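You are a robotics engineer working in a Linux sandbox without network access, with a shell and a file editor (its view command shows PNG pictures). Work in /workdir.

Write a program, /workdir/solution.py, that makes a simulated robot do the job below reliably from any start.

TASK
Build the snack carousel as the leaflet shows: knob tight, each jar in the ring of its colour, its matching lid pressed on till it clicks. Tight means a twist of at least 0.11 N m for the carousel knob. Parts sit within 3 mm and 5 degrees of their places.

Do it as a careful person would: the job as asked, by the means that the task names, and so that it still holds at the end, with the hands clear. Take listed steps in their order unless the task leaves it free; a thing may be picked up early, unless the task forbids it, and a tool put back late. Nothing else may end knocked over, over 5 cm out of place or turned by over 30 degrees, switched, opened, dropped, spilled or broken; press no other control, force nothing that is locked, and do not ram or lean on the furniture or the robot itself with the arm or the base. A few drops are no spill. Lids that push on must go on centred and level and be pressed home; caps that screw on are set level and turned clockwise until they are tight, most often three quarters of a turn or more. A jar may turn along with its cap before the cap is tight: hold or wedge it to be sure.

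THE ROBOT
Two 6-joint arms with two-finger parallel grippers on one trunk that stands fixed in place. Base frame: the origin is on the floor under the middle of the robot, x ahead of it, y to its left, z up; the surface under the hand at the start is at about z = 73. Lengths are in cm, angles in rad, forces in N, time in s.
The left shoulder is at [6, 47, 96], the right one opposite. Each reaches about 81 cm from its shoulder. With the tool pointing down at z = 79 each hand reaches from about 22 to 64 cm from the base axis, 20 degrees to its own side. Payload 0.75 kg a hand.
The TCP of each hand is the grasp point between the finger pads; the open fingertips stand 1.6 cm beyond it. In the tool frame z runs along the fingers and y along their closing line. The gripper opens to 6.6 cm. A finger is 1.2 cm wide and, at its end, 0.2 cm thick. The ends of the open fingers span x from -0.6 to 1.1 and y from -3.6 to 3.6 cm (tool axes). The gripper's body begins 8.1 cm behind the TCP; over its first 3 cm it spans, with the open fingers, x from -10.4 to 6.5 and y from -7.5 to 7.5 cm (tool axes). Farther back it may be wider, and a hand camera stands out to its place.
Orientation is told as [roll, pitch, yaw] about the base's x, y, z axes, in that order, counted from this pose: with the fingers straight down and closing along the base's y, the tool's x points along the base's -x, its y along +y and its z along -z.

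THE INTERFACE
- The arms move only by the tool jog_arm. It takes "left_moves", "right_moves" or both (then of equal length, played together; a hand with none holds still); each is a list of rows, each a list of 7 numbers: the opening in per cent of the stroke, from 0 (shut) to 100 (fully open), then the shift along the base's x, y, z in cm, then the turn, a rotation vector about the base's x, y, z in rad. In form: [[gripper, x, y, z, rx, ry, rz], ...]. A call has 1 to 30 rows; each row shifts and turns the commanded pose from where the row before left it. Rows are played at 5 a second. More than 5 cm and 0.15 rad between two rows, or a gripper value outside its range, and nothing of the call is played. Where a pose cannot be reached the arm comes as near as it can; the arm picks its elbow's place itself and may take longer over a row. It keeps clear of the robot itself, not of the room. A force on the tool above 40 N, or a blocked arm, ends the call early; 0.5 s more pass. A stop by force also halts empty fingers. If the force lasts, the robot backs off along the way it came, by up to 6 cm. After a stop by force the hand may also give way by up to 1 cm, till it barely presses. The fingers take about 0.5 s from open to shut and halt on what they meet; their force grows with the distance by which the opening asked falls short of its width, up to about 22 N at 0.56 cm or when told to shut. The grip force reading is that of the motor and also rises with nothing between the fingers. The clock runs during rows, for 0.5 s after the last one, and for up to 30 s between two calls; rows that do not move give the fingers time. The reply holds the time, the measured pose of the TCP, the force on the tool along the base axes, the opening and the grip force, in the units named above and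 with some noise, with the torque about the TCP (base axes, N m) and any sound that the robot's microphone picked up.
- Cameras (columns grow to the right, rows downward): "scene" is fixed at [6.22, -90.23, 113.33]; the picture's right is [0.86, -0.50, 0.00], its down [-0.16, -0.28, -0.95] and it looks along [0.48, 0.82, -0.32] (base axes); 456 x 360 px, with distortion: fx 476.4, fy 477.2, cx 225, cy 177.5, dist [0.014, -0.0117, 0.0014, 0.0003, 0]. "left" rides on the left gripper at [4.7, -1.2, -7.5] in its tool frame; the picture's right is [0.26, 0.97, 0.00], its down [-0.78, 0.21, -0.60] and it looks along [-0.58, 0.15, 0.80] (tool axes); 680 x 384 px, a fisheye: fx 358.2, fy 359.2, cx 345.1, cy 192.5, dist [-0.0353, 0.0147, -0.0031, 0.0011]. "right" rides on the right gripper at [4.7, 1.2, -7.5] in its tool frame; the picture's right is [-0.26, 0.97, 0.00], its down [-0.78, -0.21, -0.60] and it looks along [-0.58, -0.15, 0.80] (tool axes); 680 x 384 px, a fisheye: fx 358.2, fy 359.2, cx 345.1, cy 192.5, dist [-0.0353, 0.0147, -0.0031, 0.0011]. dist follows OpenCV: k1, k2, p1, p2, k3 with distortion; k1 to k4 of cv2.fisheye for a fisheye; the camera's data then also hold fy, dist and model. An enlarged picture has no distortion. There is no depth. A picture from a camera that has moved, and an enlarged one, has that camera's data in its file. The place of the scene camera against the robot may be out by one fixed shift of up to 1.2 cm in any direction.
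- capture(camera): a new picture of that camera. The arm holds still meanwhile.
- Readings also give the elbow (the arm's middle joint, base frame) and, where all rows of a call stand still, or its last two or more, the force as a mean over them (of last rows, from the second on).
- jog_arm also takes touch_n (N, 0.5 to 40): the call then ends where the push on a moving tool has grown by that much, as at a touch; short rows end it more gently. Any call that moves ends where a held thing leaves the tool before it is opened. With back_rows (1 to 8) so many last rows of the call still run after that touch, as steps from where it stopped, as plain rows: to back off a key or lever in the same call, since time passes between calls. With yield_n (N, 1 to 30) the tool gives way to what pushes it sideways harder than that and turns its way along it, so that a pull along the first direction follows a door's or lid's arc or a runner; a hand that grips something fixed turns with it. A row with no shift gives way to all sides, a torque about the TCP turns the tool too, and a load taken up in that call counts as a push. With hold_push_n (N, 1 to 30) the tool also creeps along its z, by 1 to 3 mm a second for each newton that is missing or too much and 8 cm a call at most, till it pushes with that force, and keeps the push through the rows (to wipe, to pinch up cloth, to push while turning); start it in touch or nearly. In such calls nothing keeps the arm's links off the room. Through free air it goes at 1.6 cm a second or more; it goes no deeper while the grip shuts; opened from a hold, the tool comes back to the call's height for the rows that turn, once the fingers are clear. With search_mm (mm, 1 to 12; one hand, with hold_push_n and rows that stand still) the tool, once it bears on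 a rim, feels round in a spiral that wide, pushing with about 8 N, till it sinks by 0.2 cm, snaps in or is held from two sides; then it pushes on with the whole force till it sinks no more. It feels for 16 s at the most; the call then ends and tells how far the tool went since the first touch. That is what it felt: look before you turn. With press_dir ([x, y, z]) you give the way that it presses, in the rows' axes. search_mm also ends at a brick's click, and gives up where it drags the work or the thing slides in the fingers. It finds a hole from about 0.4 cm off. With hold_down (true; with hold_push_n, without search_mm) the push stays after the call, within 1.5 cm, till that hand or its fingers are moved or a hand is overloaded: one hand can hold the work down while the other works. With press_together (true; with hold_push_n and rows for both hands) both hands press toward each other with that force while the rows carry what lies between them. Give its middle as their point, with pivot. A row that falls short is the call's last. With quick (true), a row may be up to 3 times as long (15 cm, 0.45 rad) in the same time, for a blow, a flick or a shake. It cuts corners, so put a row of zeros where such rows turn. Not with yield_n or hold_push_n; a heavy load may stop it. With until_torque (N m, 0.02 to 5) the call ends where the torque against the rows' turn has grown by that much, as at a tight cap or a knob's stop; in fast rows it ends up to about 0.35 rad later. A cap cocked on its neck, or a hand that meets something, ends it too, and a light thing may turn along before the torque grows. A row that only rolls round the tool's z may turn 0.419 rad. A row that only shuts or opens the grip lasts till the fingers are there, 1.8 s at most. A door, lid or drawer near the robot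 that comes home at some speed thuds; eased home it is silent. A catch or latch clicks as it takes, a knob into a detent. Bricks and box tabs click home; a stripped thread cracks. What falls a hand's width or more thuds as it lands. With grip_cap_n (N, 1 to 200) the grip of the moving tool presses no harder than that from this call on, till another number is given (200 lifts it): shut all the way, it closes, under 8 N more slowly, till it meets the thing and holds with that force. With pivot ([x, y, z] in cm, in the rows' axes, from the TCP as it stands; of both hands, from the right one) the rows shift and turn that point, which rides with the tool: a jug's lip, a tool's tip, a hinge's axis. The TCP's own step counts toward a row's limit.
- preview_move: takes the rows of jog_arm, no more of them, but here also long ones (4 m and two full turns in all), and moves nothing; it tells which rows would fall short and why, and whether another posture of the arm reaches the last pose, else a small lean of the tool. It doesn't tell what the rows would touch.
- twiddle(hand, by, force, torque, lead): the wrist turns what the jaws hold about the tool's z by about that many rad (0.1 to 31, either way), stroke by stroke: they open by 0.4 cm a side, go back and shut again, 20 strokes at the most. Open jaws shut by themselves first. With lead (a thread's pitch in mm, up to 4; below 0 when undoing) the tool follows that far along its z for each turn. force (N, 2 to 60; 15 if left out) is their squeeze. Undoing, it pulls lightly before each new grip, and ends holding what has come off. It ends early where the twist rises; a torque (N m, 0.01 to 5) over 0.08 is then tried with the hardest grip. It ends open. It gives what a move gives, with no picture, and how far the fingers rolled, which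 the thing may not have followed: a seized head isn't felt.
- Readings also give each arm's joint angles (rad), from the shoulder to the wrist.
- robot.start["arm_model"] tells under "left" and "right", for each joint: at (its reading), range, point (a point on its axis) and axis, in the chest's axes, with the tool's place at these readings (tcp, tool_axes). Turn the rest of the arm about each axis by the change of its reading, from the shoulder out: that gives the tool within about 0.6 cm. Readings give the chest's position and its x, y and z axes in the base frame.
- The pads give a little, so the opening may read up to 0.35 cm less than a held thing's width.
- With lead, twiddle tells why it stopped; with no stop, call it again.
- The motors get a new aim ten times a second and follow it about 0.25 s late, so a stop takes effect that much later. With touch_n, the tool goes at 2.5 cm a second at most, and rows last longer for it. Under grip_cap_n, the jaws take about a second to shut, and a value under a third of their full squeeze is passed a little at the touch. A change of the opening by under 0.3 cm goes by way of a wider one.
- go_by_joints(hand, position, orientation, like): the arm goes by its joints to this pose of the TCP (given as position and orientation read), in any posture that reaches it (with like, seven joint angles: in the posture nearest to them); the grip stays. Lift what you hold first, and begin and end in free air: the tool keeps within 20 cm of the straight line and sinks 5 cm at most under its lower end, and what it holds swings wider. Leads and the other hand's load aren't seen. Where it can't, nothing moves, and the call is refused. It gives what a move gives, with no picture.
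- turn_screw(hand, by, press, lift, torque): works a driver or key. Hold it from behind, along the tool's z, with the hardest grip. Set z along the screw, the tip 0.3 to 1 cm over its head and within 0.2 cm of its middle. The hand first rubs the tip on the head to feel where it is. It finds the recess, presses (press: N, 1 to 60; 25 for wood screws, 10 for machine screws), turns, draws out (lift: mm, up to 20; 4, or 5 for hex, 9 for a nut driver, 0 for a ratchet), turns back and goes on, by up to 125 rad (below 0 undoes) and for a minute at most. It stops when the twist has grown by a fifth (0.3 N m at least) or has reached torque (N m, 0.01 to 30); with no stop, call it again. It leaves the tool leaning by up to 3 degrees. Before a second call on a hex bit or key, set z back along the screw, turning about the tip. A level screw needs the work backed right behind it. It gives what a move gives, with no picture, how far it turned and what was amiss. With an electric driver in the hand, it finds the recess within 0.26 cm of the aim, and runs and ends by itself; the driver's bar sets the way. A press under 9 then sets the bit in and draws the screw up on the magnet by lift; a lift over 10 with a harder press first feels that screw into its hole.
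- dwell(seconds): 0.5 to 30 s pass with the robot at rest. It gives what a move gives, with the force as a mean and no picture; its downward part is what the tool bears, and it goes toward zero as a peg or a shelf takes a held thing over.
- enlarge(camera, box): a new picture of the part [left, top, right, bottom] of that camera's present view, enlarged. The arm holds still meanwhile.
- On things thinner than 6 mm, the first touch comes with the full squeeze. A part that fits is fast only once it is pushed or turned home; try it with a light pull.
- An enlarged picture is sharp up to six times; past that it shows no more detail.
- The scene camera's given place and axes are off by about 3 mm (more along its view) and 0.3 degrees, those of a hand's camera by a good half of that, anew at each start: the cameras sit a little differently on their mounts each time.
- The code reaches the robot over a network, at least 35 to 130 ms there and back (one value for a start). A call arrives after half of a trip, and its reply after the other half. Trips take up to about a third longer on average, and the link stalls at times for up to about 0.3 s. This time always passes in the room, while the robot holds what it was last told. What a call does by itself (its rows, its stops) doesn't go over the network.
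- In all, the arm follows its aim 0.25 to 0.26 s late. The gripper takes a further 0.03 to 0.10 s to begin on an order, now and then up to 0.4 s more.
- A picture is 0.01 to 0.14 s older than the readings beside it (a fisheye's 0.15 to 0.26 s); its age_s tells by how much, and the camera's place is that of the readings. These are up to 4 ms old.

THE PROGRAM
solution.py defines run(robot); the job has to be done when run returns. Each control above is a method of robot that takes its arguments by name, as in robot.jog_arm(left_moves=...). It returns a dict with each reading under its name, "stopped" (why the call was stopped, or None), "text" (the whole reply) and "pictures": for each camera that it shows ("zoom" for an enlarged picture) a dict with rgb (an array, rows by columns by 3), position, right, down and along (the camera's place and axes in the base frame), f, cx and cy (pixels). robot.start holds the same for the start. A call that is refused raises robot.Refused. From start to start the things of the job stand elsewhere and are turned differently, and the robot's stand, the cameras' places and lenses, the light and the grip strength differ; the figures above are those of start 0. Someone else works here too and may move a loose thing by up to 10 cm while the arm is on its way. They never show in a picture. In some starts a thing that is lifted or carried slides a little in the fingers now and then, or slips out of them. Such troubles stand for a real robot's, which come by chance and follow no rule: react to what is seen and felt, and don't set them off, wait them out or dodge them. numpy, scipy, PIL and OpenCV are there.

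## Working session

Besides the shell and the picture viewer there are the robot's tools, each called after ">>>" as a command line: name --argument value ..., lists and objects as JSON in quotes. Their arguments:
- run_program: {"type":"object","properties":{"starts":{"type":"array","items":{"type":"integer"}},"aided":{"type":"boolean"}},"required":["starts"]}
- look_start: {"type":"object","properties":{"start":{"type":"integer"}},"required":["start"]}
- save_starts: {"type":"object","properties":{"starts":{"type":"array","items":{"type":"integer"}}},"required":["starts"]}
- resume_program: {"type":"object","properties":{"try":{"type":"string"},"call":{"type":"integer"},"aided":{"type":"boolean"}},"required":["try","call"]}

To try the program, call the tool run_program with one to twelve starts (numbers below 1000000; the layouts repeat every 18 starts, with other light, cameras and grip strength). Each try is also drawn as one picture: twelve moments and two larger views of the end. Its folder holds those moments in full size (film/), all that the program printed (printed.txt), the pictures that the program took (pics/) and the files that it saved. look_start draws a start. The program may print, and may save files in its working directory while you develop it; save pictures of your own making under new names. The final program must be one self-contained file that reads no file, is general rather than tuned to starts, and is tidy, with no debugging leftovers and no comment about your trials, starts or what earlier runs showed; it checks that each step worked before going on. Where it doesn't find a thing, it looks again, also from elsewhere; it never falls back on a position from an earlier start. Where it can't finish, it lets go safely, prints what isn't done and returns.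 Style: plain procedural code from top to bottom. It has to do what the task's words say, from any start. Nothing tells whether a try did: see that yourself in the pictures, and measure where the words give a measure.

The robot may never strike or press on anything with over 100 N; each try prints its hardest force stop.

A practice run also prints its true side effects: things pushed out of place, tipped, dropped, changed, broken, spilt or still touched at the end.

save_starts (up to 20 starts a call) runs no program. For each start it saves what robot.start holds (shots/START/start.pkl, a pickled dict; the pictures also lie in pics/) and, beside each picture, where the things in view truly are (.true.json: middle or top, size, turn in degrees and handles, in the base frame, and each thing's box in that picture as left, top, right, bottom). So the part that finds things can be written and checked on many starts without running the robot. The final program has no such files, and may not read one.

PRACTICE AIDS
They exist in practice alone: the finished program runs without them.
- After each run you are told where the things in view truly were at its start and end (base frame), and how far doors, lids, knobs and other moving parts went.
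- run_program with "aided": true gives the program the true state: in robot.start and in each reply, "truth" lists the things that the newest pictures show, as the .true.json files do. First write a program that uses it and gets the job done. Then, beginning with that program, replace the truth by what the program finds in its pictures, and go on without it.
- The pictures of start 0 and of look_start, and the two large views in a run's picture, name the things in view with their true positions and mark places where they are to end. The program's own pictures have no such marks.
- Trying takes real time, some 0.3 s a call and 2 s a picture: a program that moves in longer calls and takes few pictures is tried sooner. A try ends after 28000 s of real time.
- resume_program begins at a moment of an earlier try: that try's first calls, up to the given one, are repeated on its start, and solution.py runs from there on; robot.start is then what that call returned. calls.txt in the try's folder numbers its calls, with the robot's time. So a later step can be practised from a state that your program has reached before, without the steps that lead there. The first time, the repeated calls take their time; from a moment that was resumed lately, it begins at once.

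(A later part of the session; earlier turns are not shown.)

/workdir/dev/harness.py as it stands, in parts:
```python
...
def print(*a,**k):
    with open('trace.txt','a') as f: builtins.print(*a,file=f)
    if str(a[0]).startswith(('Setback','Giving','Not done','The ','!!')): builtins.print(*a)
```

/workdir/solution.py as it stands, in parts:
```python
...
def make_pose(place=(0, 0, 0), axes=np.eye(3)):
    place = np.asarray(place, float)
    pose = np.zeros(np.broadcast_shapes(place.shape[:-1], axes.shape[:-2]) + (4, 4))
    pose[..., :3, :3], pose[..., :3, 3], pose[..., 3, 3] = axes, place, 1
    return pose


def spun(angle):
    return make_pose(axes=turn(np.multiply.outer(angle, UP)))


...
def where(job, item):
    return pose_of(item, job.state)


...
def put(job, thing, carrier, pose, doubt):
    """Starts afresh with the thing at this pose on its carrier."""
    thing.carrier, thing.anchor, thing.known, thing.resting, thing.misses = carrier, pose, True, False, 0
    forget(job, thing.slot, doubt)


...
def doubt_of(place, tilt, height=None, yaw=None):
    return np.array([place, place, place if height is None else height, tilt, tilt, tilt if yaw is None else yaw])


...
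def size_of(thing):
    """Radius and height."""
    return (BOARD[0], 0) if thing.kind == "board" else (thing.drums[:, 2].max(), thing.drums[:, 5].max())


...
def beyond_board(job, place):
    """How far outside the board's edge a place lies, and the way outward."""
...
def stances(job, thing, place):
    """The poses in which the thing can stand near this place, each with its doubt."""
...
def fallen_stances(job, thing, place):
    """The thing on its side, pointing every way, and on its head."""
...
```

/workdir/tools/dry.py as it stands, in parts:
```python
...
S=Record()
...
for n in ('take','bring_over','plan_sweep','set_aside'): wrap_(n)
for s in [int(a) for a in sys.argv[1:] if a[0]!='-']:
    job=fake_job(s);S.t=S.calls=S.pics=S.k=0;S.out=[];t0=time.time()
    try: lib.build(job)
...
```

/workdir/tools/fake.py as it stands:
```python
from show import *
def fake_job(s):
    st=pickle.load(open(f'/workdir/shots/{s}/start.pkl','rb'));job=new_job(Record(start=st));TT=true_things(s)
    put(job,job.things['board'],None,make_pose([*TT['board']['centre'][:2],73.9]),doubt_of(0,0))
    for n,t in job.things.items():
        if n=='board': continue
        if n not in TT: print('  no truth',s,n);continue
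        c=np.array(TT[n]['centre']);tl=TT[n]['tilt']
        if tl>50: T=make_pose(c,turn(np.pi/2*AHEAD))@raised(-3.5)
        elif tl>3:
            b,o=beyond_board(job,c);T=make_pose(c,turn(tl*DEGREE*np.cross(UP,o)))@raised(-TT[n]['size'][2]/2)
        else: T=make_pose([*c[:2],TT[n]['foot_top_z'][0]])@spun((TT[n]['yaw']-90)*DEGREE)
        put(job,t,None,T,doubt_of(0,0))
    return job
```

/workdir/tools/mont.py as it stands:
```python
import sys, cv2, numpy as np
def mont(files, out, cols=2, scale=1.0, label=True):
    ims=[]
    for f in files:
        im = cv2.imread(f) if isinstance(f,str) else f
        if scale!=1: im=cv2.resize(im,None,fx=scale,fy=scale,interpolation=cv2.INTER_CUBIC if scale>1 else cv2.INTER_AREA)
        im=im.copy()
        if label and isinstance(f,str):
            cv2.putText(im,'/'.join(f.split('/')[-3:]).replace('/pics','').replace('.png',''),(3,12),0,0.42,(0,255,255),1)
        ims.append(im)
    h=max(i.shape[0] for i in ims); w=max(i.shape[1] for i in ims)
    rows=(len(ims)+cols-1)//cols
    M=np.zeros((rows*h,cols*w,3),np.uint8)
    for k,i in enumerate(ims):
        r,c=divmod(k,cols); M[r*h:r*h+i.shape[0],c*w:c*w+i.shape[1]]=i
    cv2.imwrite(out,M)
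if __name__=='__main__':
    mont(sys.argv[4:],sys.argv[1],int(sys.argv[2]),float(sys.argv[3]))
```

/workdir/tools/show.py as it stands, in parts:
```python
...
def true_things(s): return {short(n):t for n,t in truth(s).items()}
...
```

View /workdir/runs/033_start1009/film.png

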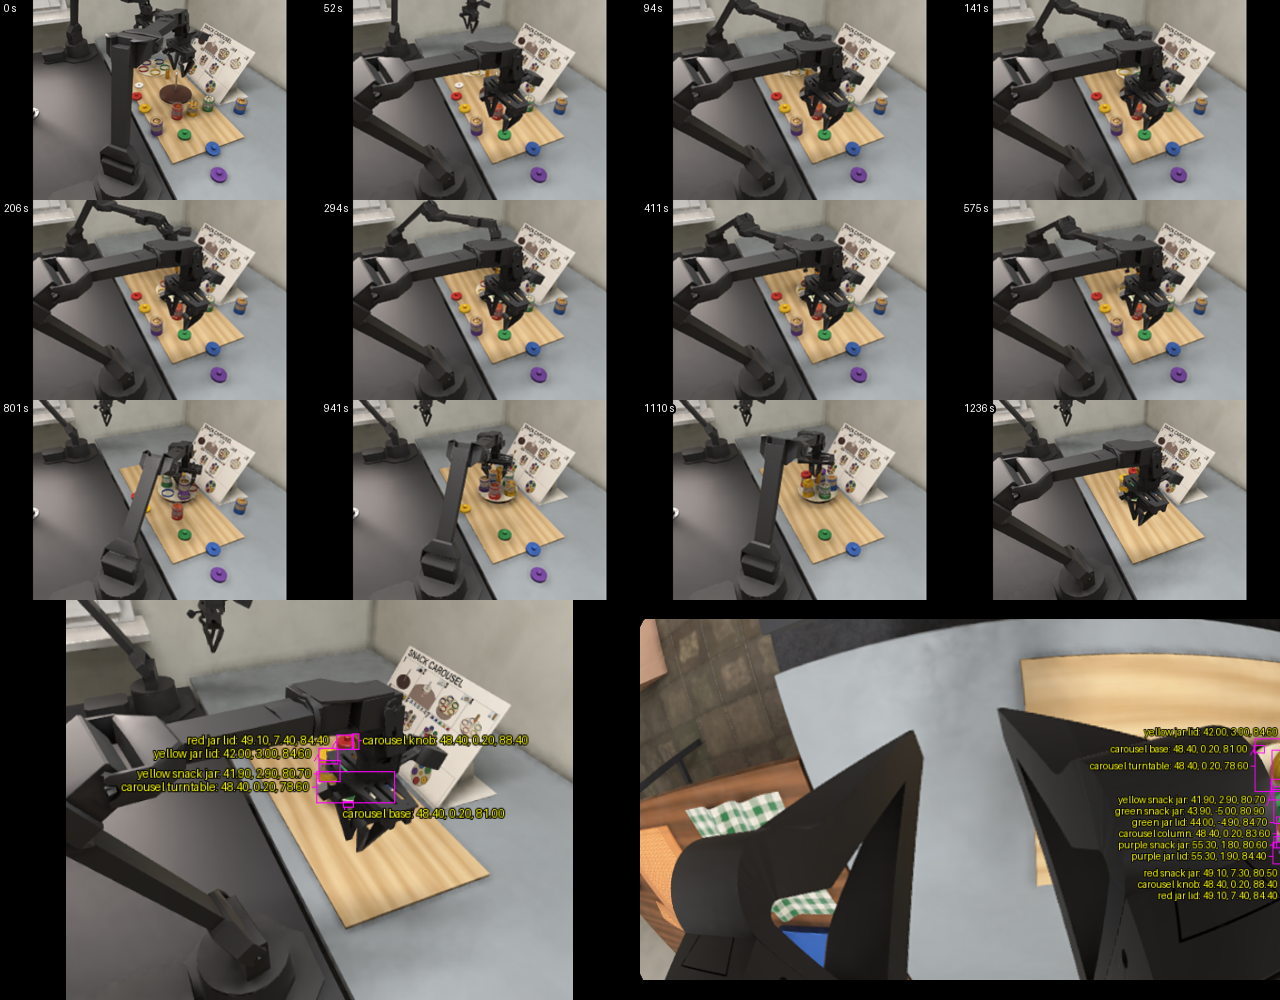

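```bash
cd /workdir && python3 tools/mont.py tmp/a.png 3 0.68 $(for d in runs/033_start*; do ls -v $d/pics/*_right.png | tail -1; done)
```

```text
(no output)
```

View /workdir/tmp/a.png

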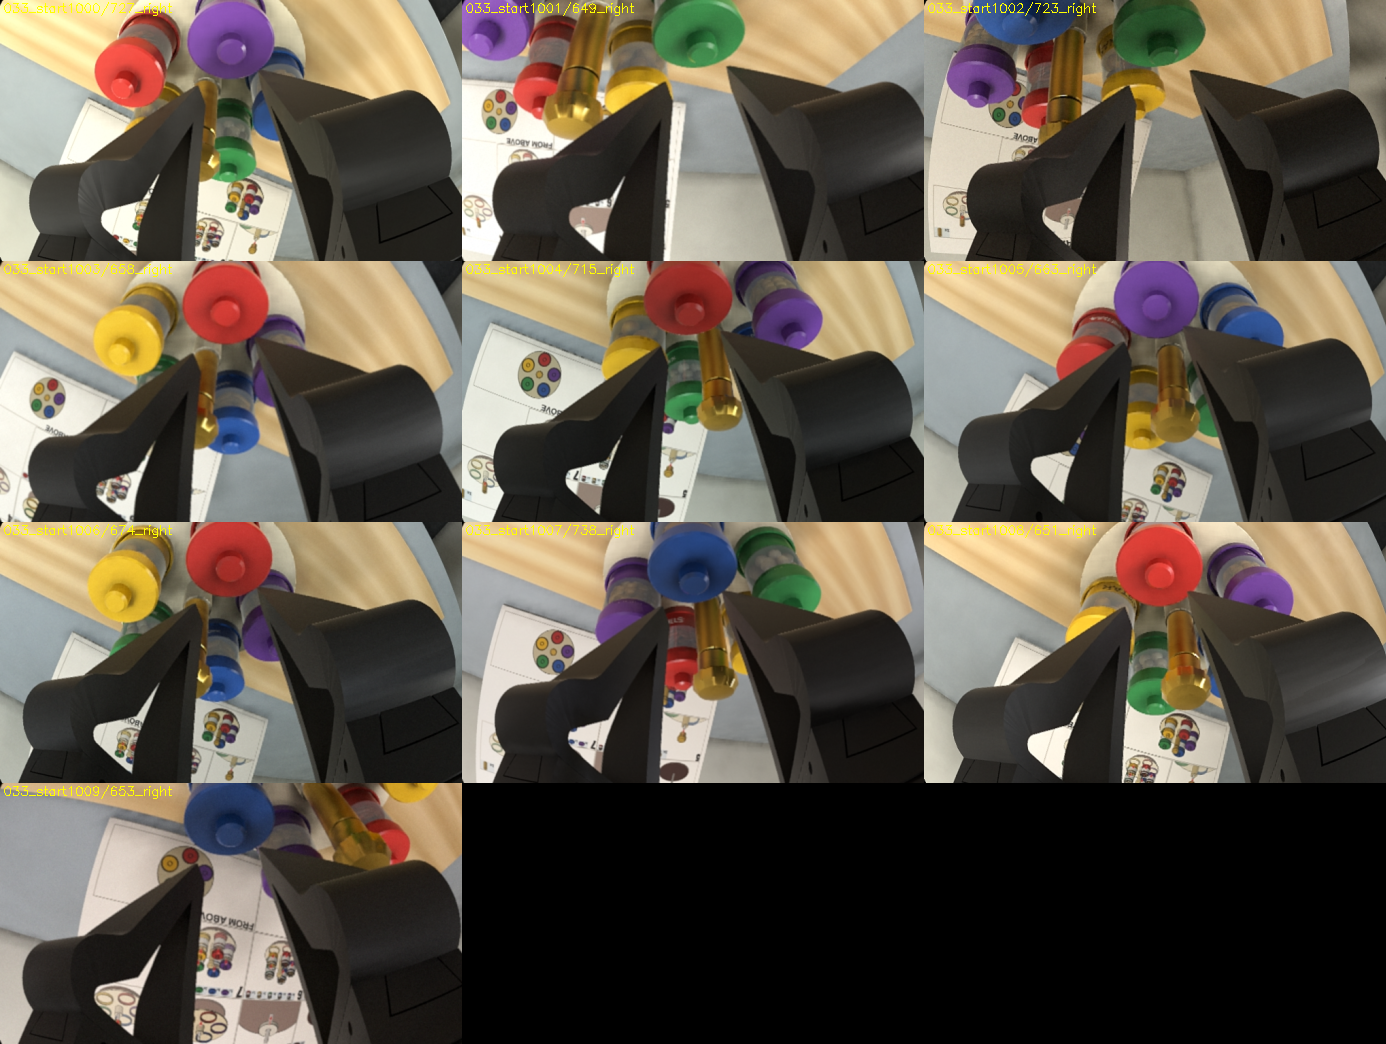

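```bash
cd /workdir/tools && export OMP_NUM_THREADS=1 && python3 - <<'E'
s=open('dry.py').read()
s=s.replace("job=fake_job(s);","job=fake_job(s) if s<100 else shuffled(s);")
s=s.replace("for s in [int(a)","""def shuffled(s):
    rng=np.random.default_rng(s);job=fake_job(s%18);b=where(job,job.things['board'])[:2,3]
    pool={}
    for k in range(18):
        TT=true_things(k)
        for n,t in TT.items():
            if n in job.things: pool.setdefault(job.things[n].kind,[]).append(np.array(t['centre'][:2])-TT['board']['centre'][:2])
    placed=[(where(job,job.things['base'])[:2,3],11.5)];S.lay=[]
    for n,t in job.things.items():
        if n in('board','base'): continue
        r=size_of(t)[0]
        while True:
            P=pool[t.kind];p=P[rng.integers(len(P))]+rng.normal(0,1 if r>5 else 2.5,2)
            if (p[0]<17 or p[1]<-22) and 22<p[0]+b[0]<77 and all(norm(p+b-q)>r+R+1.5 for q,R in placed): break
        placed.append((p+b,r));beyond=beyond_board(job,np.r_[p+b,74])[0];st=stances(job,t,np.r_[p+b,74])
        pose=st[0][0] if beyond<0 else st[-1][0] if beyond<r else make_pose([*(p+b),73])
        if t.kind=='jar' and rng.random()<.04: pose=fallen_stances(job,t,np.r_[p+b,74])[rng.integers(6)][0]
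        put(job,t,None,pose@spun(rng.uniform(0,7)),doubt_of(0,0))
    return job
for s in [int(a)""")
open('dry.py','w').write(s)
E
nohup nice python3 dry.py $(seq 100 159) > ../tmp/dry_shuffled.txt 2>&1 &
sleep 1; cmp /workdir/solution.py /workdir/tmp/solution_v3.py && echo same
```

```text
same
```

>>> run_program --starts '[1010,1011,1012,1013,1014,1015,1016,1017]'

```text
start 1010: the program ran to its end; ended at 1156 s after 535 calls; force stops 0; side effects: none; picture: runs/034_start1010/film.png
truly, at the start (base frame, cm): carousel base middle [42.0, 5.0, 81.0], turned -90.0 degrees; bearing ring middle [22.8, 27.3, 74.3], turned -67.0 degrees; carousel turntable middle [43.0, 29.5, 75.8], turned -65.0 degrees; carousel column middle [26.1, 14.4, 76.9], turned 32.0 degrees; red snack jar middle [51.9, -19.4, 77.4], turned 164.0 degrees; yellow snack jar middle [42.0, -13.6, 77.4], turned -112.0 degrees; green snack jar middle [51.0, -11.5, 77.4], turned -92.0 degrees; blue snack jar middle [53.4, -29.2, 77.4], turned -7.0 degrees; purple snack jar middle [35.4, -31.9, 77.4], turned 98.0 degrees; carousel knob middle [25.6, 34.1, 75.5], turned 73.0 degrees; red jar lid middle [33.9, -11.9, 75.2], turned 94.0 degrees; yellow jar lid middle [37.5, -22.2, 75.2], turned -19.0 degrees; green jar lid middle [25.8, -31.8, 75.2], turned 53.0 degrees; blue jar lid middle [22.6, -22.4, 75.2], turned 68.0 degrees; purple jar lid middle [25.2, 4.6, 75.2], turned -107.0 degrees; carousel board middle [38.5, 5.0, 73.4], turned -90.0 degrees
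truly, at the end (base frame, cm): carousel base middle [42.0, 5.0, 81.0], turned -90.0 degrees; carousel turntable middle [42.0, 5.0, 78.7], turned -108.0 degrees; carousel column middle [42.0, 5.1, 83.6], turned 38.0 degrees; red snack jar middle [35.4, 7.1, 80.7], turned 83.0 degrees; yellow snack jar middle [38.0, -0.5, 80.9], turned -75.0 degrees; green snack jar middle [46.3, -0.6, 80.8], turned -32.0 degrees; blue snack jar middle [48.7, 7.2, 80.6], turned 175.0 degrees; purple snack jar middle [42.0, 12.1, 80.5], turned 39.0 degrees; carousel knob middle [42.0, 5.0, 88.4], turned -88.0 degrees; red jar lid middle [35.4, 7.2, 84.6], turned -17.0 degrees; yellow jar lid middle [38.0, -0.4, 84.8], turned -1.0 degrees; green jar lid middle [46.3, -0.5, 84.6], turned -17.0 degrees; blue jar lid middle [48.7, 7.3, 84.4], turned 159.0 degrees; purple jar lid middle [42.0, 12.2, 84.4], turned -5.0 degrees
The carousel is built.

start 1011: the program ran to its end; ended at 1465 s after 706 calls; force stops 0; side effects: none; picture: runs/034_start1011/film.png
truly, at the start (base frame, cm): carousel base middle [52.0, 0.0, 81.0], turned -90.0 degrees; bearing ring middle [32.6, 12.7, 74.3], turned 49.0 degrees; carousel turntable middle [53.8, 24.4, 75.8], turned 174.0 degrees; carousel column middle [29.0, 21.4, 76.0], turned 113.0 degrees; red snack jar middle [53.0, -32.1, 77.4], turned 156.0 degrees; yellow snack jar middle [76.2, -33.3, 76.5], turned 154.0 degrees; green snack jar middle [31.7, -11.7, 77.4], turned 141.0 degrees; blue snack jar middle [39.7, -44.3, 76.5], turned 167.0 degrees; purple snack jar middle [62.3, -43.0, 75.7], turned 177.0 degrees; carousel knob middle [34.9, 24.4, 75.5], turned -164.0 degrees; red jar lid middle [35.3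, -2.4, 75.2], turned 23.0 degrees; yellow jar lid middle [41.8, -24.9, 75.2], turned -90.0 degrees; green jar lid middle [61.4, -28.6, 75.2], turned 78.0 degrees; blue jar lid middle [31.7, -26.7, 75.2], turned -51.0 degrees; purple jar lid middle [50.3, -21.6, 75.2], turned 127.0 degrees; carousel board middle [48.5, 0.0, 73.4], turned -90.0 degrees
truly, at the end (base frame, cm): carousel base middle [52.0, -0.1, 81.0], turned -91.0 degrees; carousel turntable middle [52.1, 0.0, 78.6], turned 133.0 degrees; carousel column middle [52.1, 0.0, 83.6], turned 25.0 degrees; red snack jar middle [57.1, 4.8, 80.6], turned -95.0 degrees; yellow snack jar middle [49.0, 6.3, 80.5], turned 51.0 degrees; green snack jar middle [45.1, -0.9, 80.7], turned 160.0 degrees; blue snack jar middle [50.8, -6.9, 80.9], turned -76.0 degrees; purple snack jar middle [58.1, -3.3, 80.8], turned 131.0 degrees; carousel knob middle [52.0, -0.1, 88.4], turned 125.0 degrees; red jar lid middle [57.0, 4.9, 84.4], turned -130.0 degrees; yellow jar lid middle [49.0, 6.4, 84.4], turned 177.0 degrees; green jar lid middle [45.1, -0.8, 84.5], turned 110.0 degrees; blue jar lid middle [50.7, -6.8, 84.7], turned 30.0 degrees; purple jar lid middle [58.1, -3.2, 84.7], turned -67.0 degrees
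Setback: the carousel is not where it was.
Setback: the red jar is not where it should be.
The carousel is built.

start 1012: the program ran to its end; ended at 1312 s after 641 calls; force stops 0; side effects: none; picture: runs/034_start1012/film.png
truly, at the start (base frame, cm): carousel base middle [52.0, 5.0, 81.0], turned -90.0 degrees; bearing ring middle [33.9, 25.2, 74.3], turned -47.0 degrees; carousel turntable middle [53.0, 29.5, 75.8], turned -65.0 degrees; carousel column middle [31.9, 9.4, 76.9], turned -76.0 degrees; red snack jar middle [59.6, -21.0, 77.4], turned -93.0 degrees; yellow snack jar middle [36.4, -19.2, 77.4], turned -177.0 degrees; green snack jar middle [60.1, -12.5, 77.4], turned -101.0 degrees; blue snack jar middle [51.3, -39.6, 76.5], turned -65.0 degrees; purple snack jar middle [55.8, -29.8, 77.4], turned -9.0 degrees; carousel knob middle [32.9, 37.1, 75.5], turned -69.0 degrees; red jar lid middle [33.9, 2.8, 75.2], turned -74.0 degrees; yellow jar lid middle [64.9, -29.5, 75.2], turned -127.0 degrees; green jar lid middle [36.3, -34.1, 75.0], turned -29.0 degrees; blue jar lid middle [46.0, -11.6, 75.2], turned 151.0 degrees; purple jar lid middle [35.7, -6.4, 75.2], turned 96.0 degrees; carousel board middle [48.5, 5.0, 73.4], turned -90.0 degrees
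truly, at the end (base frame, cm): carousel base middle [52.2, 4.7, 81.0], turned -93.0 degrees; carousel turntable middle [52.1, 4.7, 78.6], turned 179.0 degrees; carousel column middle [52.1, 4.7, 83.6], turned -145.0 degrees; red snack jar middle [52.3, 11.7, 80.5], turned 153.0 degrees; yellow snack jar middle [45.6, 7.0, 80.6], turned 79.0 degrees; green snack jar middle [47.9, -0.9, 80.8], turned -117.0 degrees; blue snack jar middle [56.1, -1.0, 80.9], turned 14.0 degrees; purple snack jar middle [58.8, 6.7, 80.7], turned 108.0 degrees; carousel knob middle [52.2, 4.7, 88.4], turned -141.0 degrees; red jar lid middle [52.3, 11.8, 84.4], turned 127.0 degrees; yellow jar lid middle [45.6, 7.1, 84.4], turned 78.0 degrees; green jar lid middle [47.9, -0.8, 84.7], turned 98.0 degrees; blue jar lid middle [56.1, -0.9, 84.7], turned -130.0 degrees; purple jar lid middle [58.8, 6.9, 84.5], turned 154.0 degrees
The carousel is built.

start 1013: the program ran to its end; ended at 1290 s after 627 calls; force stops 0; side effects: none; picture: runs/034_start1013/film.png
truly, at the start (base frame, cm): carousel base middle [47.0, 0.0, 81.0], turned -90.0 degrees; bearing ring middle [26.3, 34.7, 74.3], turned -1.0 degrees; carousel turntable middle [47.0, 28.6, 75.8], turned -176.0 degrees; carousel column middle [32.2, 40.3, 76.0], turned -91.0 degrees; red snack jar middle [56.0, -25.2, 77.4], turned -120.0 degrees; yellow snack jar middle [29.3, -8.1, 77.4], turned 43.0 degrees; green snack jar middle [56.0, -16.5, 77.4], turned -92.0 degrees; blue snack jar middle [41.1, -25.1, 77.4], turned -161.0 degrees; purple snack jar middle [73.2, -25.6, 76.5], turned -154.0 degrees; carousel knob middle [25.3, 5.1, 74.6], turned 52.0 degrees; red jar lid middle [29.8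, -32.7, 75.2], turned 14.0 degrees; yellow jar lid middle [25.8, -19.7, 75.1], turned 106.0 degrees; green jar lid middle [55.4, -40.3, 74.8], turned 87.0 degrees; blue jar lid middle [46.7, -35.7, 75.2], turned -117.0 degrees; purple jar lid middle [44.7, -16.5, 75.2], turned 18.0 degrees; carousel board middle [43.5, 0.0, 73.4], turned -90.0 degrees
truly, at the end (base frame, cm): carousel base middle [47.1, -0.1, 81.0], turned -91.0 degrees; carousel turntable middle [47.1, -0.1, 78.6], turned -74.0 degrees; carousel column middle [47.1, 0.0, 83.6], turned 33.0 degrees; red snack jar middle [40.3, -2.0, 80.7], turned -161.0 degrees; yellow snack jar middle [46.9, -7.0, 80.9], turned 77.0 degrees; green snack jar middle [53.7, -2.3, 80.8], turned -7.0 degrees; blue snack jar middle [51.4, 5.5, 80.6], turned 76.0 degrees; purple snack jar middle [43.2, 5.8, 80.5], turned 133.0 degrees; carousel knob middle [47.1, -0.1, 88.4], turned 161.0 degrees; red jar lid middle [40.3, -1.9, 84.6], turned 32.0 degrees; yellow jar lid middle [46.9, -6.9, 84.7], turned -24.0 degrees; blue jar lid middle [51.3, 5.6, 84.4], turned 148.0 degrees; purple jar lid middle [43.1, 5.9, 84.4], turned -45.0 degrees
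The carousel is built.

start 1014: the program ran to its end; ended at 1339 s after 643 calls; force stops 0; side effects: none; picture: runs/034_start1014/film.png
truly, at the start (base frame, cm): carousel base middle [52.0, 5.0, 81.0], turned -90.0 degrees; bearing ring middle [57.4, 22.7, 74.3], turned -68.0 degrees; carousel turntable middle [50.6, 41.1, 75.8], turned -77.0 degrees; carousel column middle [36.3, 3.4, 76.9], turned -180.0 degrees; red snack jar middle [61.0, -20.2, 77.4], turned -120.0 degrees; yellow snack jar middle [52.3, -11.5, 77.4], turned -106.0 degrees; green snack jar middle [61.0, -11.5, 77.4], turned -92.0 degrees; blue snack jar middle [35.3, -15.5, 77.4], turned -92.0 degrees; purple snack jar middle [54.1, -35.0, 77.0], turned -167.0 degrees; carousel knob middle [29.5, 37.2, 74.6], turned 102.0 degrees; red jar lid middle [31.6, -4.2, 75.2], turned -66.0 degrees; yellow jar lid middle [46.9, -19.8, 75.2], turned -21.0 degrees; green jar lid middle [44.1, -34.0, 75.0], turned -12.0 degrees; blue jar lid middle [71.3, -27.7, 74.3], turned -134.0 degrees; purple jar lid middle [34.6, -25.6, 75.2], turned -39.0 degrees; carousel board middle [48.5, 5.0, 73.4], turned -90.0 degrees
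truly, at the end (base frame, cm): carousel base middle [51.9, 5.0, 81.0], turned -91.0 degrees; carousel turntable middle [51.9, 5.0, 78.6], turned -113.0 degrees; carousel column middle [51.9, 5.0, 83.6], turned 175.0 degrees; red snack jar middle [45.6, 7.9, 80.6], turned -165.0 degrees; yellow snack jar middle [47.3, -0.2, 80.8], turned -55.0 degrees; green snack jar middle [55.5, -0.9, 80.9], turned -51.0 degrees; blue snack jar middle [58.7, 6.6, 80.7], turned 13.0 degrees; purple snack jar middle [52.5, 12.0, 80.5], turned 131.0 degrees; carousel knob middle [51.9, 5.0, 88.4], turned 30.0 degrees; red jar lid middle [45.5, 8.0, 84.4], turned 135.0 degrees; yellow jar lid middle [47.2, -0.1, 84.6], turned -30.0 degrees; green jar lid middle [55.4, -0.8, 84.8], turned -85.0 degrees; blue jar lid middle [58.7, 6.7, 84.6], turned 33.0 degrees; purple jar lid middle [52.5, 12.1, 84.4], turned 166.0 degrees
The carousel is built.

start 1015: the program ran to its end; ended at 1244 s after 585 calls; force stops 0; side effects: none; picture: runs/034_start1015/film.png
truly, at the start (base frame, cm): carousel base middle [47.0, 0.0, 81.0], turned -90.0 degrees; bearing ring middle [26.6, 16.8, 74.3], turned 15.0 degrees; carousel turntable middle [46.7, 34.5, 75.8], turned 97.0 degrees; carousel column middle [28.9, -4.1, 76.9], turned 136.0 degrees; red snack jar middle [61.7, -45.7, 76.5], turned 149.0 degrees; yellow snack jar middle [46.8, -40.8, 76.9], turned 174.0 degrees; green snack jar middle [56.0, -16.5, 77.4], turned -92.0 degrees; blue snack jar middle [68.7, -31.4, 76.5], turned 179.0 degrees; purple snack jar middle [56.0, -33.8, 77.4], turned -64.0 degrees; carousel knob middle [27.5, 37.3, 75.5], turned -93.0 degrees; red jar lid middle [44.8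, -25.4, 75.2], turned 127.0 degrees; yellow jar lid middle [30.6, 3.0, 75.2], turned -96.0 degrees; green jar lid middle [30.2, -38.7, 75.1], turned 63.0 degrees; blue jar lid middle [28.5, -29.3, 75.2], turned -161.0 degrees; purple jar lid middle [26.1, -17.0, 75.2], turned -90.0 degrees; carousel board middle [43.5, 0.0, 73.4], turned -90.0 degrees
truly, at the end (base frame, cm): carousel base middle [47.2, -0.2, 81.0], turned -90.0 degrees; carousel turntable middle [47.2, -0.2, 78.7], turned 107.0 degrees; carousel column middle [47.2, -0.1, 83.6], turned -116.0 degrees; red snack jar middle [53.9, 1.8, 80.6], turned -23.0 degrees; yellow snack jar middle [47.5, 6.8, 80.5], turned 105.0 degrees; green snack jar middle [40.6, 2.3, 80.8], turned -102.0 degrees; blue snack jar middle [43.1, -5.6, 80.9], turned -173.0 degrees; purple snack jar middle [51.3, -5.9, 80.8], turned 57.0 degrees; carousel knob middle [47.2, -0.2, 88.4], turned 28.0 degrees; red jar lid middle [54.0, 1.9, 84.4], turned -7.0 degrees; yellow jar lid middle [47.6, 6.9, 84.4], turned 105.0 degrees; green jar lid middle [40.7, 2.4, 84.6], turned 65.0 degrees; blue jar lid middle [43.1, -5.6, 84.8], turned 138.0 degrees; purple jar lid middle [51.3, -5.8, 84.6], turned 158.0 degrees
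The carousel is built.

start 1016: the program ran to its end; ended at 1427 s after 686 calls; force stops 0; side effects: none; picture: runs/034_start1016/film.png
truly, at the start (base frame, cm): carousel base middle [47.6, 2.8, 81.0], turned 93.0 degrees; bearing ring middle [28.1, -0.8, 74.3], turned -134.0 degrees; carousel turntable middle [45.6, 30.2, 75.8], turned -86.0 degrees; carousel column middle [28.8, 41.6, 76.0], turned -68.0 degrees; red snack jar middle [75.8, -33.1, 76.5], turned -160.0 degrees; yellow snack jar middle [41.2, -17.7, 77.4], turned -130.0 degrees; green snack jar middle [56.0, -16.5, 77.4], turned -92.0 degrees; blue snack jar middle [34.1, -46.6, 76.5], turned 36.0 degrees; purple snack jar middle [53.3, -43.7, 76.5], turned 20.0 degrees; carousel knob middle [29.6, 29.0, 75.5], turned 115.0 degrees; red jar lid middle [31.0, -31.8, 75.2], turned -15.0 degrees; yellow jar lid middle [30.4, -23.1, 75.2], turned 163.0 degrees; green jar lid middle [41.7, -26.6, 75.2], turned -86.0 degrees; blue jar lid middle [66.6, -27.8, 74.3], turned -22.0 degrees; purple jar lid middle [25.2, -10.8, 75.0], turned -87.0 degrees; carousel board middle [43.5, 0.0, 73.4], turned -90.0 degrees
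truly, at the end (base frame, cm): carousel base middle [47.8, 2.8, 81.0], turned 93.0 degrees; carousel turntable middle [47.8, 2.8, 78.6], turned 69.0 degrees; carousel column middle [47.8, 2.8, 83.6], turned 111.0 degrees; red snack jar middle [54.3, 0.2, 80.7], turned 1.0 degrees; yellow snack jar middle [52.2, 8.1, 80.9], turned 10.0 degrees; green snack jar middle [44.0, 8.8, 80.8], turned -142.0 degrees; blue snack jar middle [41.0, 1.1, 80.6], turned 129.0 degrees; purple snack jar middle [47.3, -4.2, 80.5], turned 147.0 degrees; carousel knob middle [47.8, 2.8, 88.4], turned -135.0 degrees; red jar lid middle [54.3, 0.1, 84.5], turned -124.0 degrees; yellow jar lid middle [52.2, 8.0, 84.7], turned 11.0 degrees; green jar lid middle [43.9, 8.6, 84.7], turned 179.0 degrees; blue jar lid middle [41.0, 1.0, 84.4], turned -103.0 degrees; purple jar lid middle [47.3, -4.3, 84.3], turned 163.0 degrees
The carousel is built.

start 1017: the program ran to its end; ended at 1277 s after 624 calls; force stops 0; side effects: none; picture: runs/034_start1017/film.png
truly, at the start (base frame, cm): carousel base middle [48.9, 3.8, 81.0], turned 98.0 degrees; bearing ring middle [29.5, 13.3, 74.3], turned -114.0 degrees; carousel turntable middle [49.0, 29.3, 75.8], turned 3.0 degrees; carousel column middle [26.7, 27.0, 76.9], turned -39.0 degrees; red snack jar middle [66.9, -29.9, 76.5], turned -17.0 degrees; yellow snack jar middle [46.3, -14.0, 77.4], turned -162.0 degrees; green snack jar middle [55.7, -37.5, 77.4], turned 69.0 degrees; blue snack jar middle [42.5, -26.1, 77.4], turned -163.0 degrees; purple snack jar middle [54.3, -26.1, 77.4], turned -89.0 degrees; carousel knob middle [30.8, -0.9, 75.5], turned -171.0 degrees; red jar lid middle [29.5, -9.1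, 75.2], turned -177.0 degrees; yellow jar lid middle [26.7, -20.0, 75.2], turned 88.0 degrees; green jar lid middle [33.5, -42.5, 74.3], turned 10.0 degrees; blue jar lid middle [29.7, -32.6, 75.2], turned -144.0 degrees; purple jar lid middle [43.8, -38.9, 75.1], turned 131.0 degrees; carousel board middle [43.5, 0.0, 73.4], turned -90.0 degrees
truly, at the end (base frame, cm): carousel base middle [48.9, 3.8, 81.0], turned 98.0 degrees; carousel turntable middle [48.9, 3.8, 78.6], turned -106.0 degrees; carousel column middle [48.9, 3.8, 83.6], turned -107.0 degrees; red snack jar middle [42.2, 5.8, 80.7], turned -50.0 degrees; yellow snack jar middle [44.9, -2.0, 80.5], turned 175.0 degrees; green snack jar middle [53.2, -1.8, 80.6], turned -137.0 degrees; blue snack jar middle [55.5, 6.0, 80.8], turned -33.0 degrees; purple snack jar middle [48.7, 10.8, 80.9], turned 171.0 degrees; carousel knob middle [48.9, 3.8, 88.4], turned -91.0 degrees; red jar lid middle [42.2, 5.7, 84.6], turned 38.0 degrees; yellow jar lid middle [44.9, -2.1, 84.3], turned 29.0 degrees; green jar lid middle [53.2, -1.9, 84.4], turned 84.0 degrees; blue jar lid middle [55.5, 5.9, 84.7], turned -91.0 degrees; purple jar lid middle [48.7, 10.7, 84.8], turned 136.0 degrees
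The carousel is built.
```

```bash
cd /workdir && cmp solution.py tmp/solution_v3.py && echo same; ls tmp/dry_shuffled.txt && wc -l tmp/dry_shuffled.txt && grep -E "Setback|Giving|Error|undone \['" tmp/dry_shuffled.txt | head -30; pgrep -af dry.py; tail -20 tmp/dry_shuffled.txt
```

```text
same
tmp/dry_shuffled.txt
90 tmp/dry_shuffled.txt
Setback: no hand can take the purple jar.
Setback: no hand can take the purple jar.
Setback: no hand can take the purple jar.
Setback: no hand can take the purple jar.
Setback: no hand can take the purple jar.
Setback: no hand can take the purple jar.
Setback: no hand can take the purple jar.
Setback: no hand can take the purple jar.
Setback: no hand can take the purple jar.
Giving up: the purple jar could not be fitted.
== 138 cpu 45 t 455 calls 213 pics 81 undone ['red lid', 'yellow lid', 'green lid', 'blue lid', 'purple lid', 'purple jar'] be l -130/25>-40 | tu l -60/25>-40 | co l -70/25>-40 | kn l -120/25>10 | blja r 30/20>50 | sw63 | sw21 | yeja r 30/25>50 | grja r 30/35>70 | sw38 | sw70 | reja r 10/20>50
The carousel is built.
== 135 cpu 87 t 775 calls 373 pics 121 undone [] be l -110/25>-50 | tu l -70/25>-50 | co l -140/20>-50 | kn l 20/20>10 | grja r -10/15>50 | blja r 50/20>80 | sw48 | sw67 | sw22 | yeja r 30/15>50 | reja r -10/15>20 | puja r 160/65 | aside | sw54 | sw54 | puja r 20/10>50 | puli r 60/15>50 | reli r -40/25>40 | sw-72 | sw-72 | yeli r 40/15>50 | grli r 110/25>40 | sw-72 | sw-72 | blli r 90/15>50
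The carousel is built.
== 136 cpu 50 t 650 calls 305 pics 105 undone [] be l -120/25>-50 | tu l 20/25>-50 | co l 40/25>-50 | kn l -140/25>0 | grja r 50/5>50 | blja r 50/20>100 | sw114 | reja r 30/5>50 | yeja r 30/30>70 | sw108 | puja r -10/10>50 | reli r -10/15>40 | puli r 160/10>50 | blli r -40/15>60 | sw-108 | yeli r -90/10>40 | grli r 120/25>50
The carousel is built.
== 137 cpu 50 t 668 calls 317 pics 109 undone [] be l -120/25>-50 | tu l 30/25>-50 | co l -100/25>-50 | kn l -120/20>-10 | grja r 30/30>70 | sw94 | puja r 60/10>50 | yeja r -60/40>80 | sw72 | blja r 10/30>30 | sw-72 | reja r -120/40>80 | reli r 30/10>40 | puli r 0/10>50 | yeli r 50/25>50 | sw144 | grli r 30/5>50 | blli r 40/5>40
Setback: no hand can take the purple jar.
Setback: no hand can take the purple jar.
Setback: no hand can take the purple jar.
Setback: no hand can take the purple jar.
Setback: no hand can take the purple jar.
Setback: no hand can take the purple jar.
Setback: no hand can take the purple jar.
Setback: no hand can take the purple jar.
Setback: no hand can take the purple jar.
Giving up: the purple jar could not be fitted.
Not done: purple jar, red lid, yellow lid, green lid, blue lid, purple lid.
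== 138 cpu 45 t 455 calls 213 pics 81 undone ['red lid', 'yellow lid', 'green lid', 'blue lid', 'purple lid', 'purple jar'] be l -130/25>-40 | tu l -60/25>-40 | co l -70/25>-40 | kn l -120/25>10 | blja r 30/20>50 | sw63 | sw21 | yeja r 30/25>50 | grja r 30/35>70 | sw38 | sw70 | reja r 10/20>50
The carousel is built.
== 139 cpu 41 t 704 calls 333 pics 112 undone [] be l -160/25>-50 | tu l -70/25>-50 | co l -20/25>-50 | kn l 80/25>0 | grja r 30/5>50 | blja r 10/5>90 | sw143 | reja r 30/5>50 | sw108 | puja r 10/10>50 | sw-108 | yeja r 30/35>80 | yeli r 20/10>40 | reli r -60/5>50 | sw-108 | grli r 10/5>50 | blli r -20/15>40 | sw-108 | sw-36 | puli r -20/5>50
```

```bash
cd /workdir && ls -d runs/034_start* && python3 tools/mont.py tmp/a.png 3 0.68 $(for d in runs/034_start*; do ls -v $d/pics/*_right.png | tail -1; done)
```

```text
runs/034_start1010
runs/034_start1011
runs/034_start1012
runs/034_start1013
runs/034_start1014
runs/034_start1015
runs/034_start1016
runs/034_start1017
```

View /workdir/tmp/a.png

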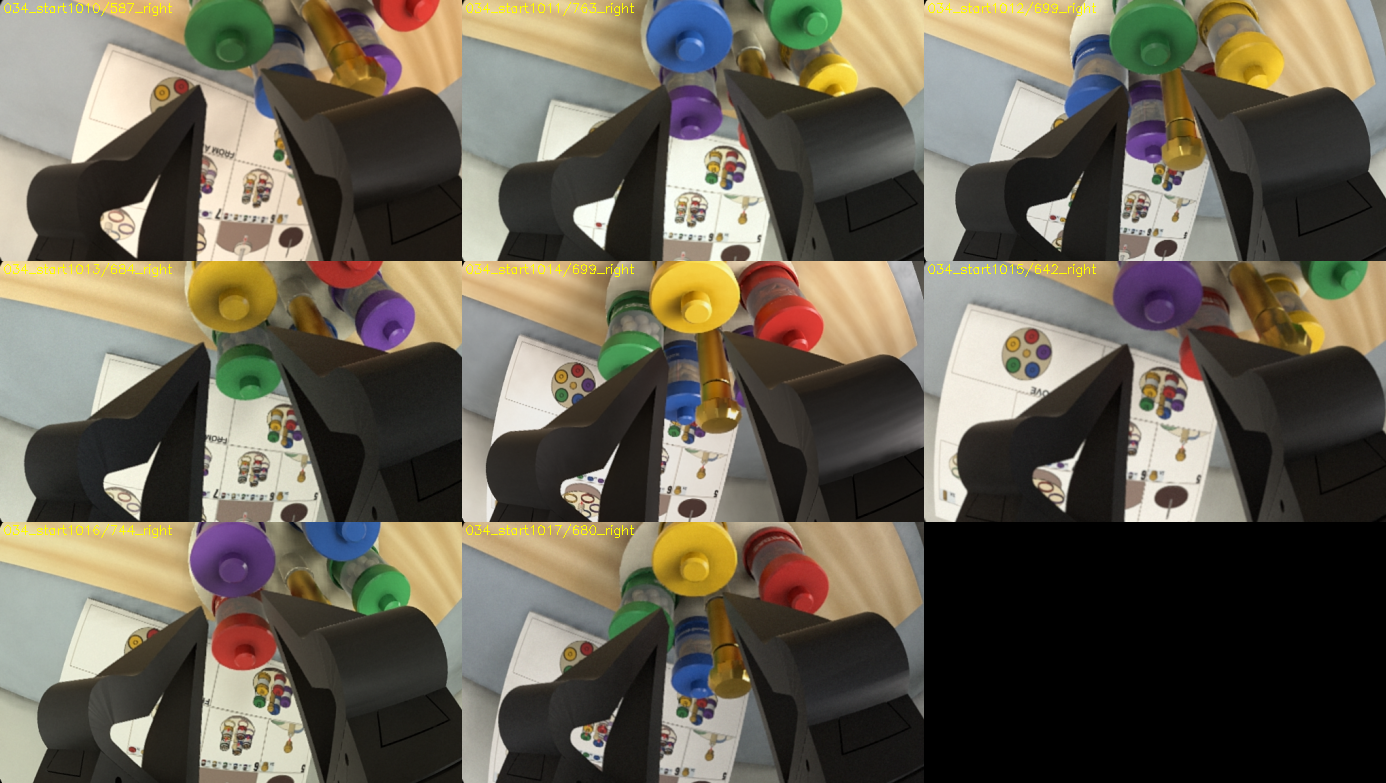

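```bash
cd /workdir && cat tools/dry.py | head -120; grep -c "^==" tmp/dry_shuffled.txt
```

```text
"""whole program on a kinematic fake robot (no pictures, no physics)"""
from fake import *
import traceback
V='-v' in sys.argv
S=Record()
def play(job,arm,aims):
    S.t+=len(aims)*.2+.75;S.calls+=1;job.mover=arm
    arm.aim=arm.joints=np.array(aims[-1]);arm.opening=arm.grip*STROKE/100;arm.load=np.zeros(6);arm.squeeze=0
    if arm.grip==0 and job.at_work is not None: arm.opening=GRIPS[job.at_work.kind][2];arm.squeeze=30
    if arm.burden<-15: job.heard+='snap'
    if job.at_work is not None and job.at_work.kind=='knob' and arm.grip==0 and not arm.held:
        S.k+=1;arm.load[5]=.8*(S.k>10)
    T=links(arm,arm.aim)[2]
    return {arm.name+'_position':T[:3,3],arm.name+'_orientation':Rotation.from_matrix(T[:3,:3]@TOOL_DOWN.T).as_euler('xyz')}
def look(job,arm,wanted=None,doubts=()):
    S.pics+=1;job.carousel_seen=True
    return [n for n,t in job.things.items() if t.known]
lib.play=play;lib.look=look
def wrap_(name):
    f=getattr(lib,name)
    def g(job,*a,**k):
        r=f(job,*a,**k)
        if name=='take': S.out.append('%s %s %d/%d'%(''.join(w[:2] for w in a[1].name.split()),a[0].name[0],*np.round(np.array(a[2][:2])/DEGREE)))
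        if name=='bring_over': S.out[-1]+='>%d'%round(a[1]/DEGREE)
        if name=='plan_sweep': S.out.append('sw%d'%round(r[1]/DEGREE))
        if name=='set_aside': S.out.append('aside')
        return r
    setattr(lib,name,g)
for n in ('take','bring_over','plan_sweep','set_aside'): wrap_(n)
def shuffled(s):
    rng=np.random.default_rng(s);job=fake_job(s%18);b=where(job,job.things['board'])[:2,3]
    pool={}
    for k in range(18):
        TT=true_things(k)
        for n,t in TT.items():
            if n in job.things: pool.setdefault(job.things[n].kind,[]).append(np.array(t['centre'][:2])-TT['board']['centre'][:2])
    placed=[(where(job,job.things['base'])[:2,3],11.5)];S.lay=[]
    for n,t in job.things.items():
        if n in('board','base'): continue
        r=size_of(t)[0]
        while True:
            P=pool[t.kind];p=P[rng.integers(len(P))]+rng.normal(0,1 if r>5 else 2.5,2)
            if (p[0]<17 or p[1]<-22) and 22<p[0]+b[0]<77 and all(norm(p+b-q)>r+R+1.5 for q,R in placed): break
        placed.append((p+b,r));beyond=beyond_board(job,np.r_[p+b,74])[0];st=stances(job,t,np.r_[p+b,74])
        pose=st[0][0] if beyond<0 else st[-1][0] if beyond<r else make_pose([*(p+b),73])
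        if t.kind=='jar' and rng.random()<.04: pose=fallen_stances(job,t,np.r_[p+b,74])[rng.integers(6)][0]
        put(job,t,None,pose@spun(rng.uniform(0,7)),doubt_of(0,0))
    return job
for s in [int(a) for a in sys.argv[1:] if a[0]!='-']:
    job=fake_job(s) if s<100 else shuffled(s);S.t=S.calls=S.pics=S.k=0;S.out=[];t0=time.time()
    try: lib.build(job)
    except Exception: traceback.print_exc(-2,file=sys.stdout);break
    print(f'== {s} cpu {time.time()-t0:.0f} t {S.t:.0f} calls {S.calls} pics {S.pics} undone',[n for n,t in job.things.items() if not t.done and n not in('board','base')],' | '.join(S.out),flush=True)
41
```

```bash
cd /workdir/tools && cat > /tmp/l138.py <<'E'
import sys
sys.path.insert(0,'/workdir/tools')
sys.argv=['x']
from dry import *
job=shuffled(138)
for n,t in job.things.items():
    T=where(job,t);print(n,np.round(T[:3,3],1),'tilt',round(np.degrees(np.arccos(T[2,2]))), 'axis',np.round(T[:3,2],2))
print('real jars')
import itertools
P=[]
for k in range(18):
    TT=true_things(k)
    for n,t in TT.items():
        if n.endswith('jar'): P.append(t['centre'])
P=np.array(P);print(P.min(0),P.max(0))
E
OMP_NUM_THREADS=1 python3 /tmp/l138.py; cd ..; ls src; grep -n "no hand can take" -r src
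```

```text
board [48.5  5.  73.9] tilt 0 axis [0. 0. 1.]
base [52.   5.  73.9] tilt 0 axis [0. 0. 1.]
turntable [50.8 30.9 73.9] tilt 0 axis [0. 0. 1.]
red lid [ 37.6 -19.3  73.9] tilt 0 axis [0. 0. 1.]
yellow lid [ 48.  -40.5  73. ] tilt 0 axis [0. 0. 1.]
green lid [35.8  6.  73.9] tilt 0 axis [0. 0. 1.]
blue lid [36.2 -9.4 73.9] tilt 0 axis [0. 0. 1.]
01_head.py
02_geometry.py
03_filter.py
04_vision.py
04b_finding.py
05_motion.py
06_planning.py
07_skills.py
src/07_skills.py:390:        raise Setback(f"no hand can take the {thing.name}")/tmp/l138.py:7: RuntimeWarning: invalid value encountered in arccos
  T=where(job,t);print(n,np.round(T[:3,3],1),'tilt',round(np.degrees(np.arccos(T[2,2]))), 'axis',np.round(T[:3,2],2))
Traceback (most recent call last):
  File "/tmp/l138.py", line 7, in <module>
    T=where(job,t);print(n,np.round(T[:3,3],1),'tilt',round(np.degrees(np.arccos(T[2,2]))), 'axis',np.round(T[:3,2],2))
                                                      ~~~~~^^^^^^^^^^^^^^^^^^^^^^^^^^^^^^^
ValueError: cannot convert float NaN to integer
```

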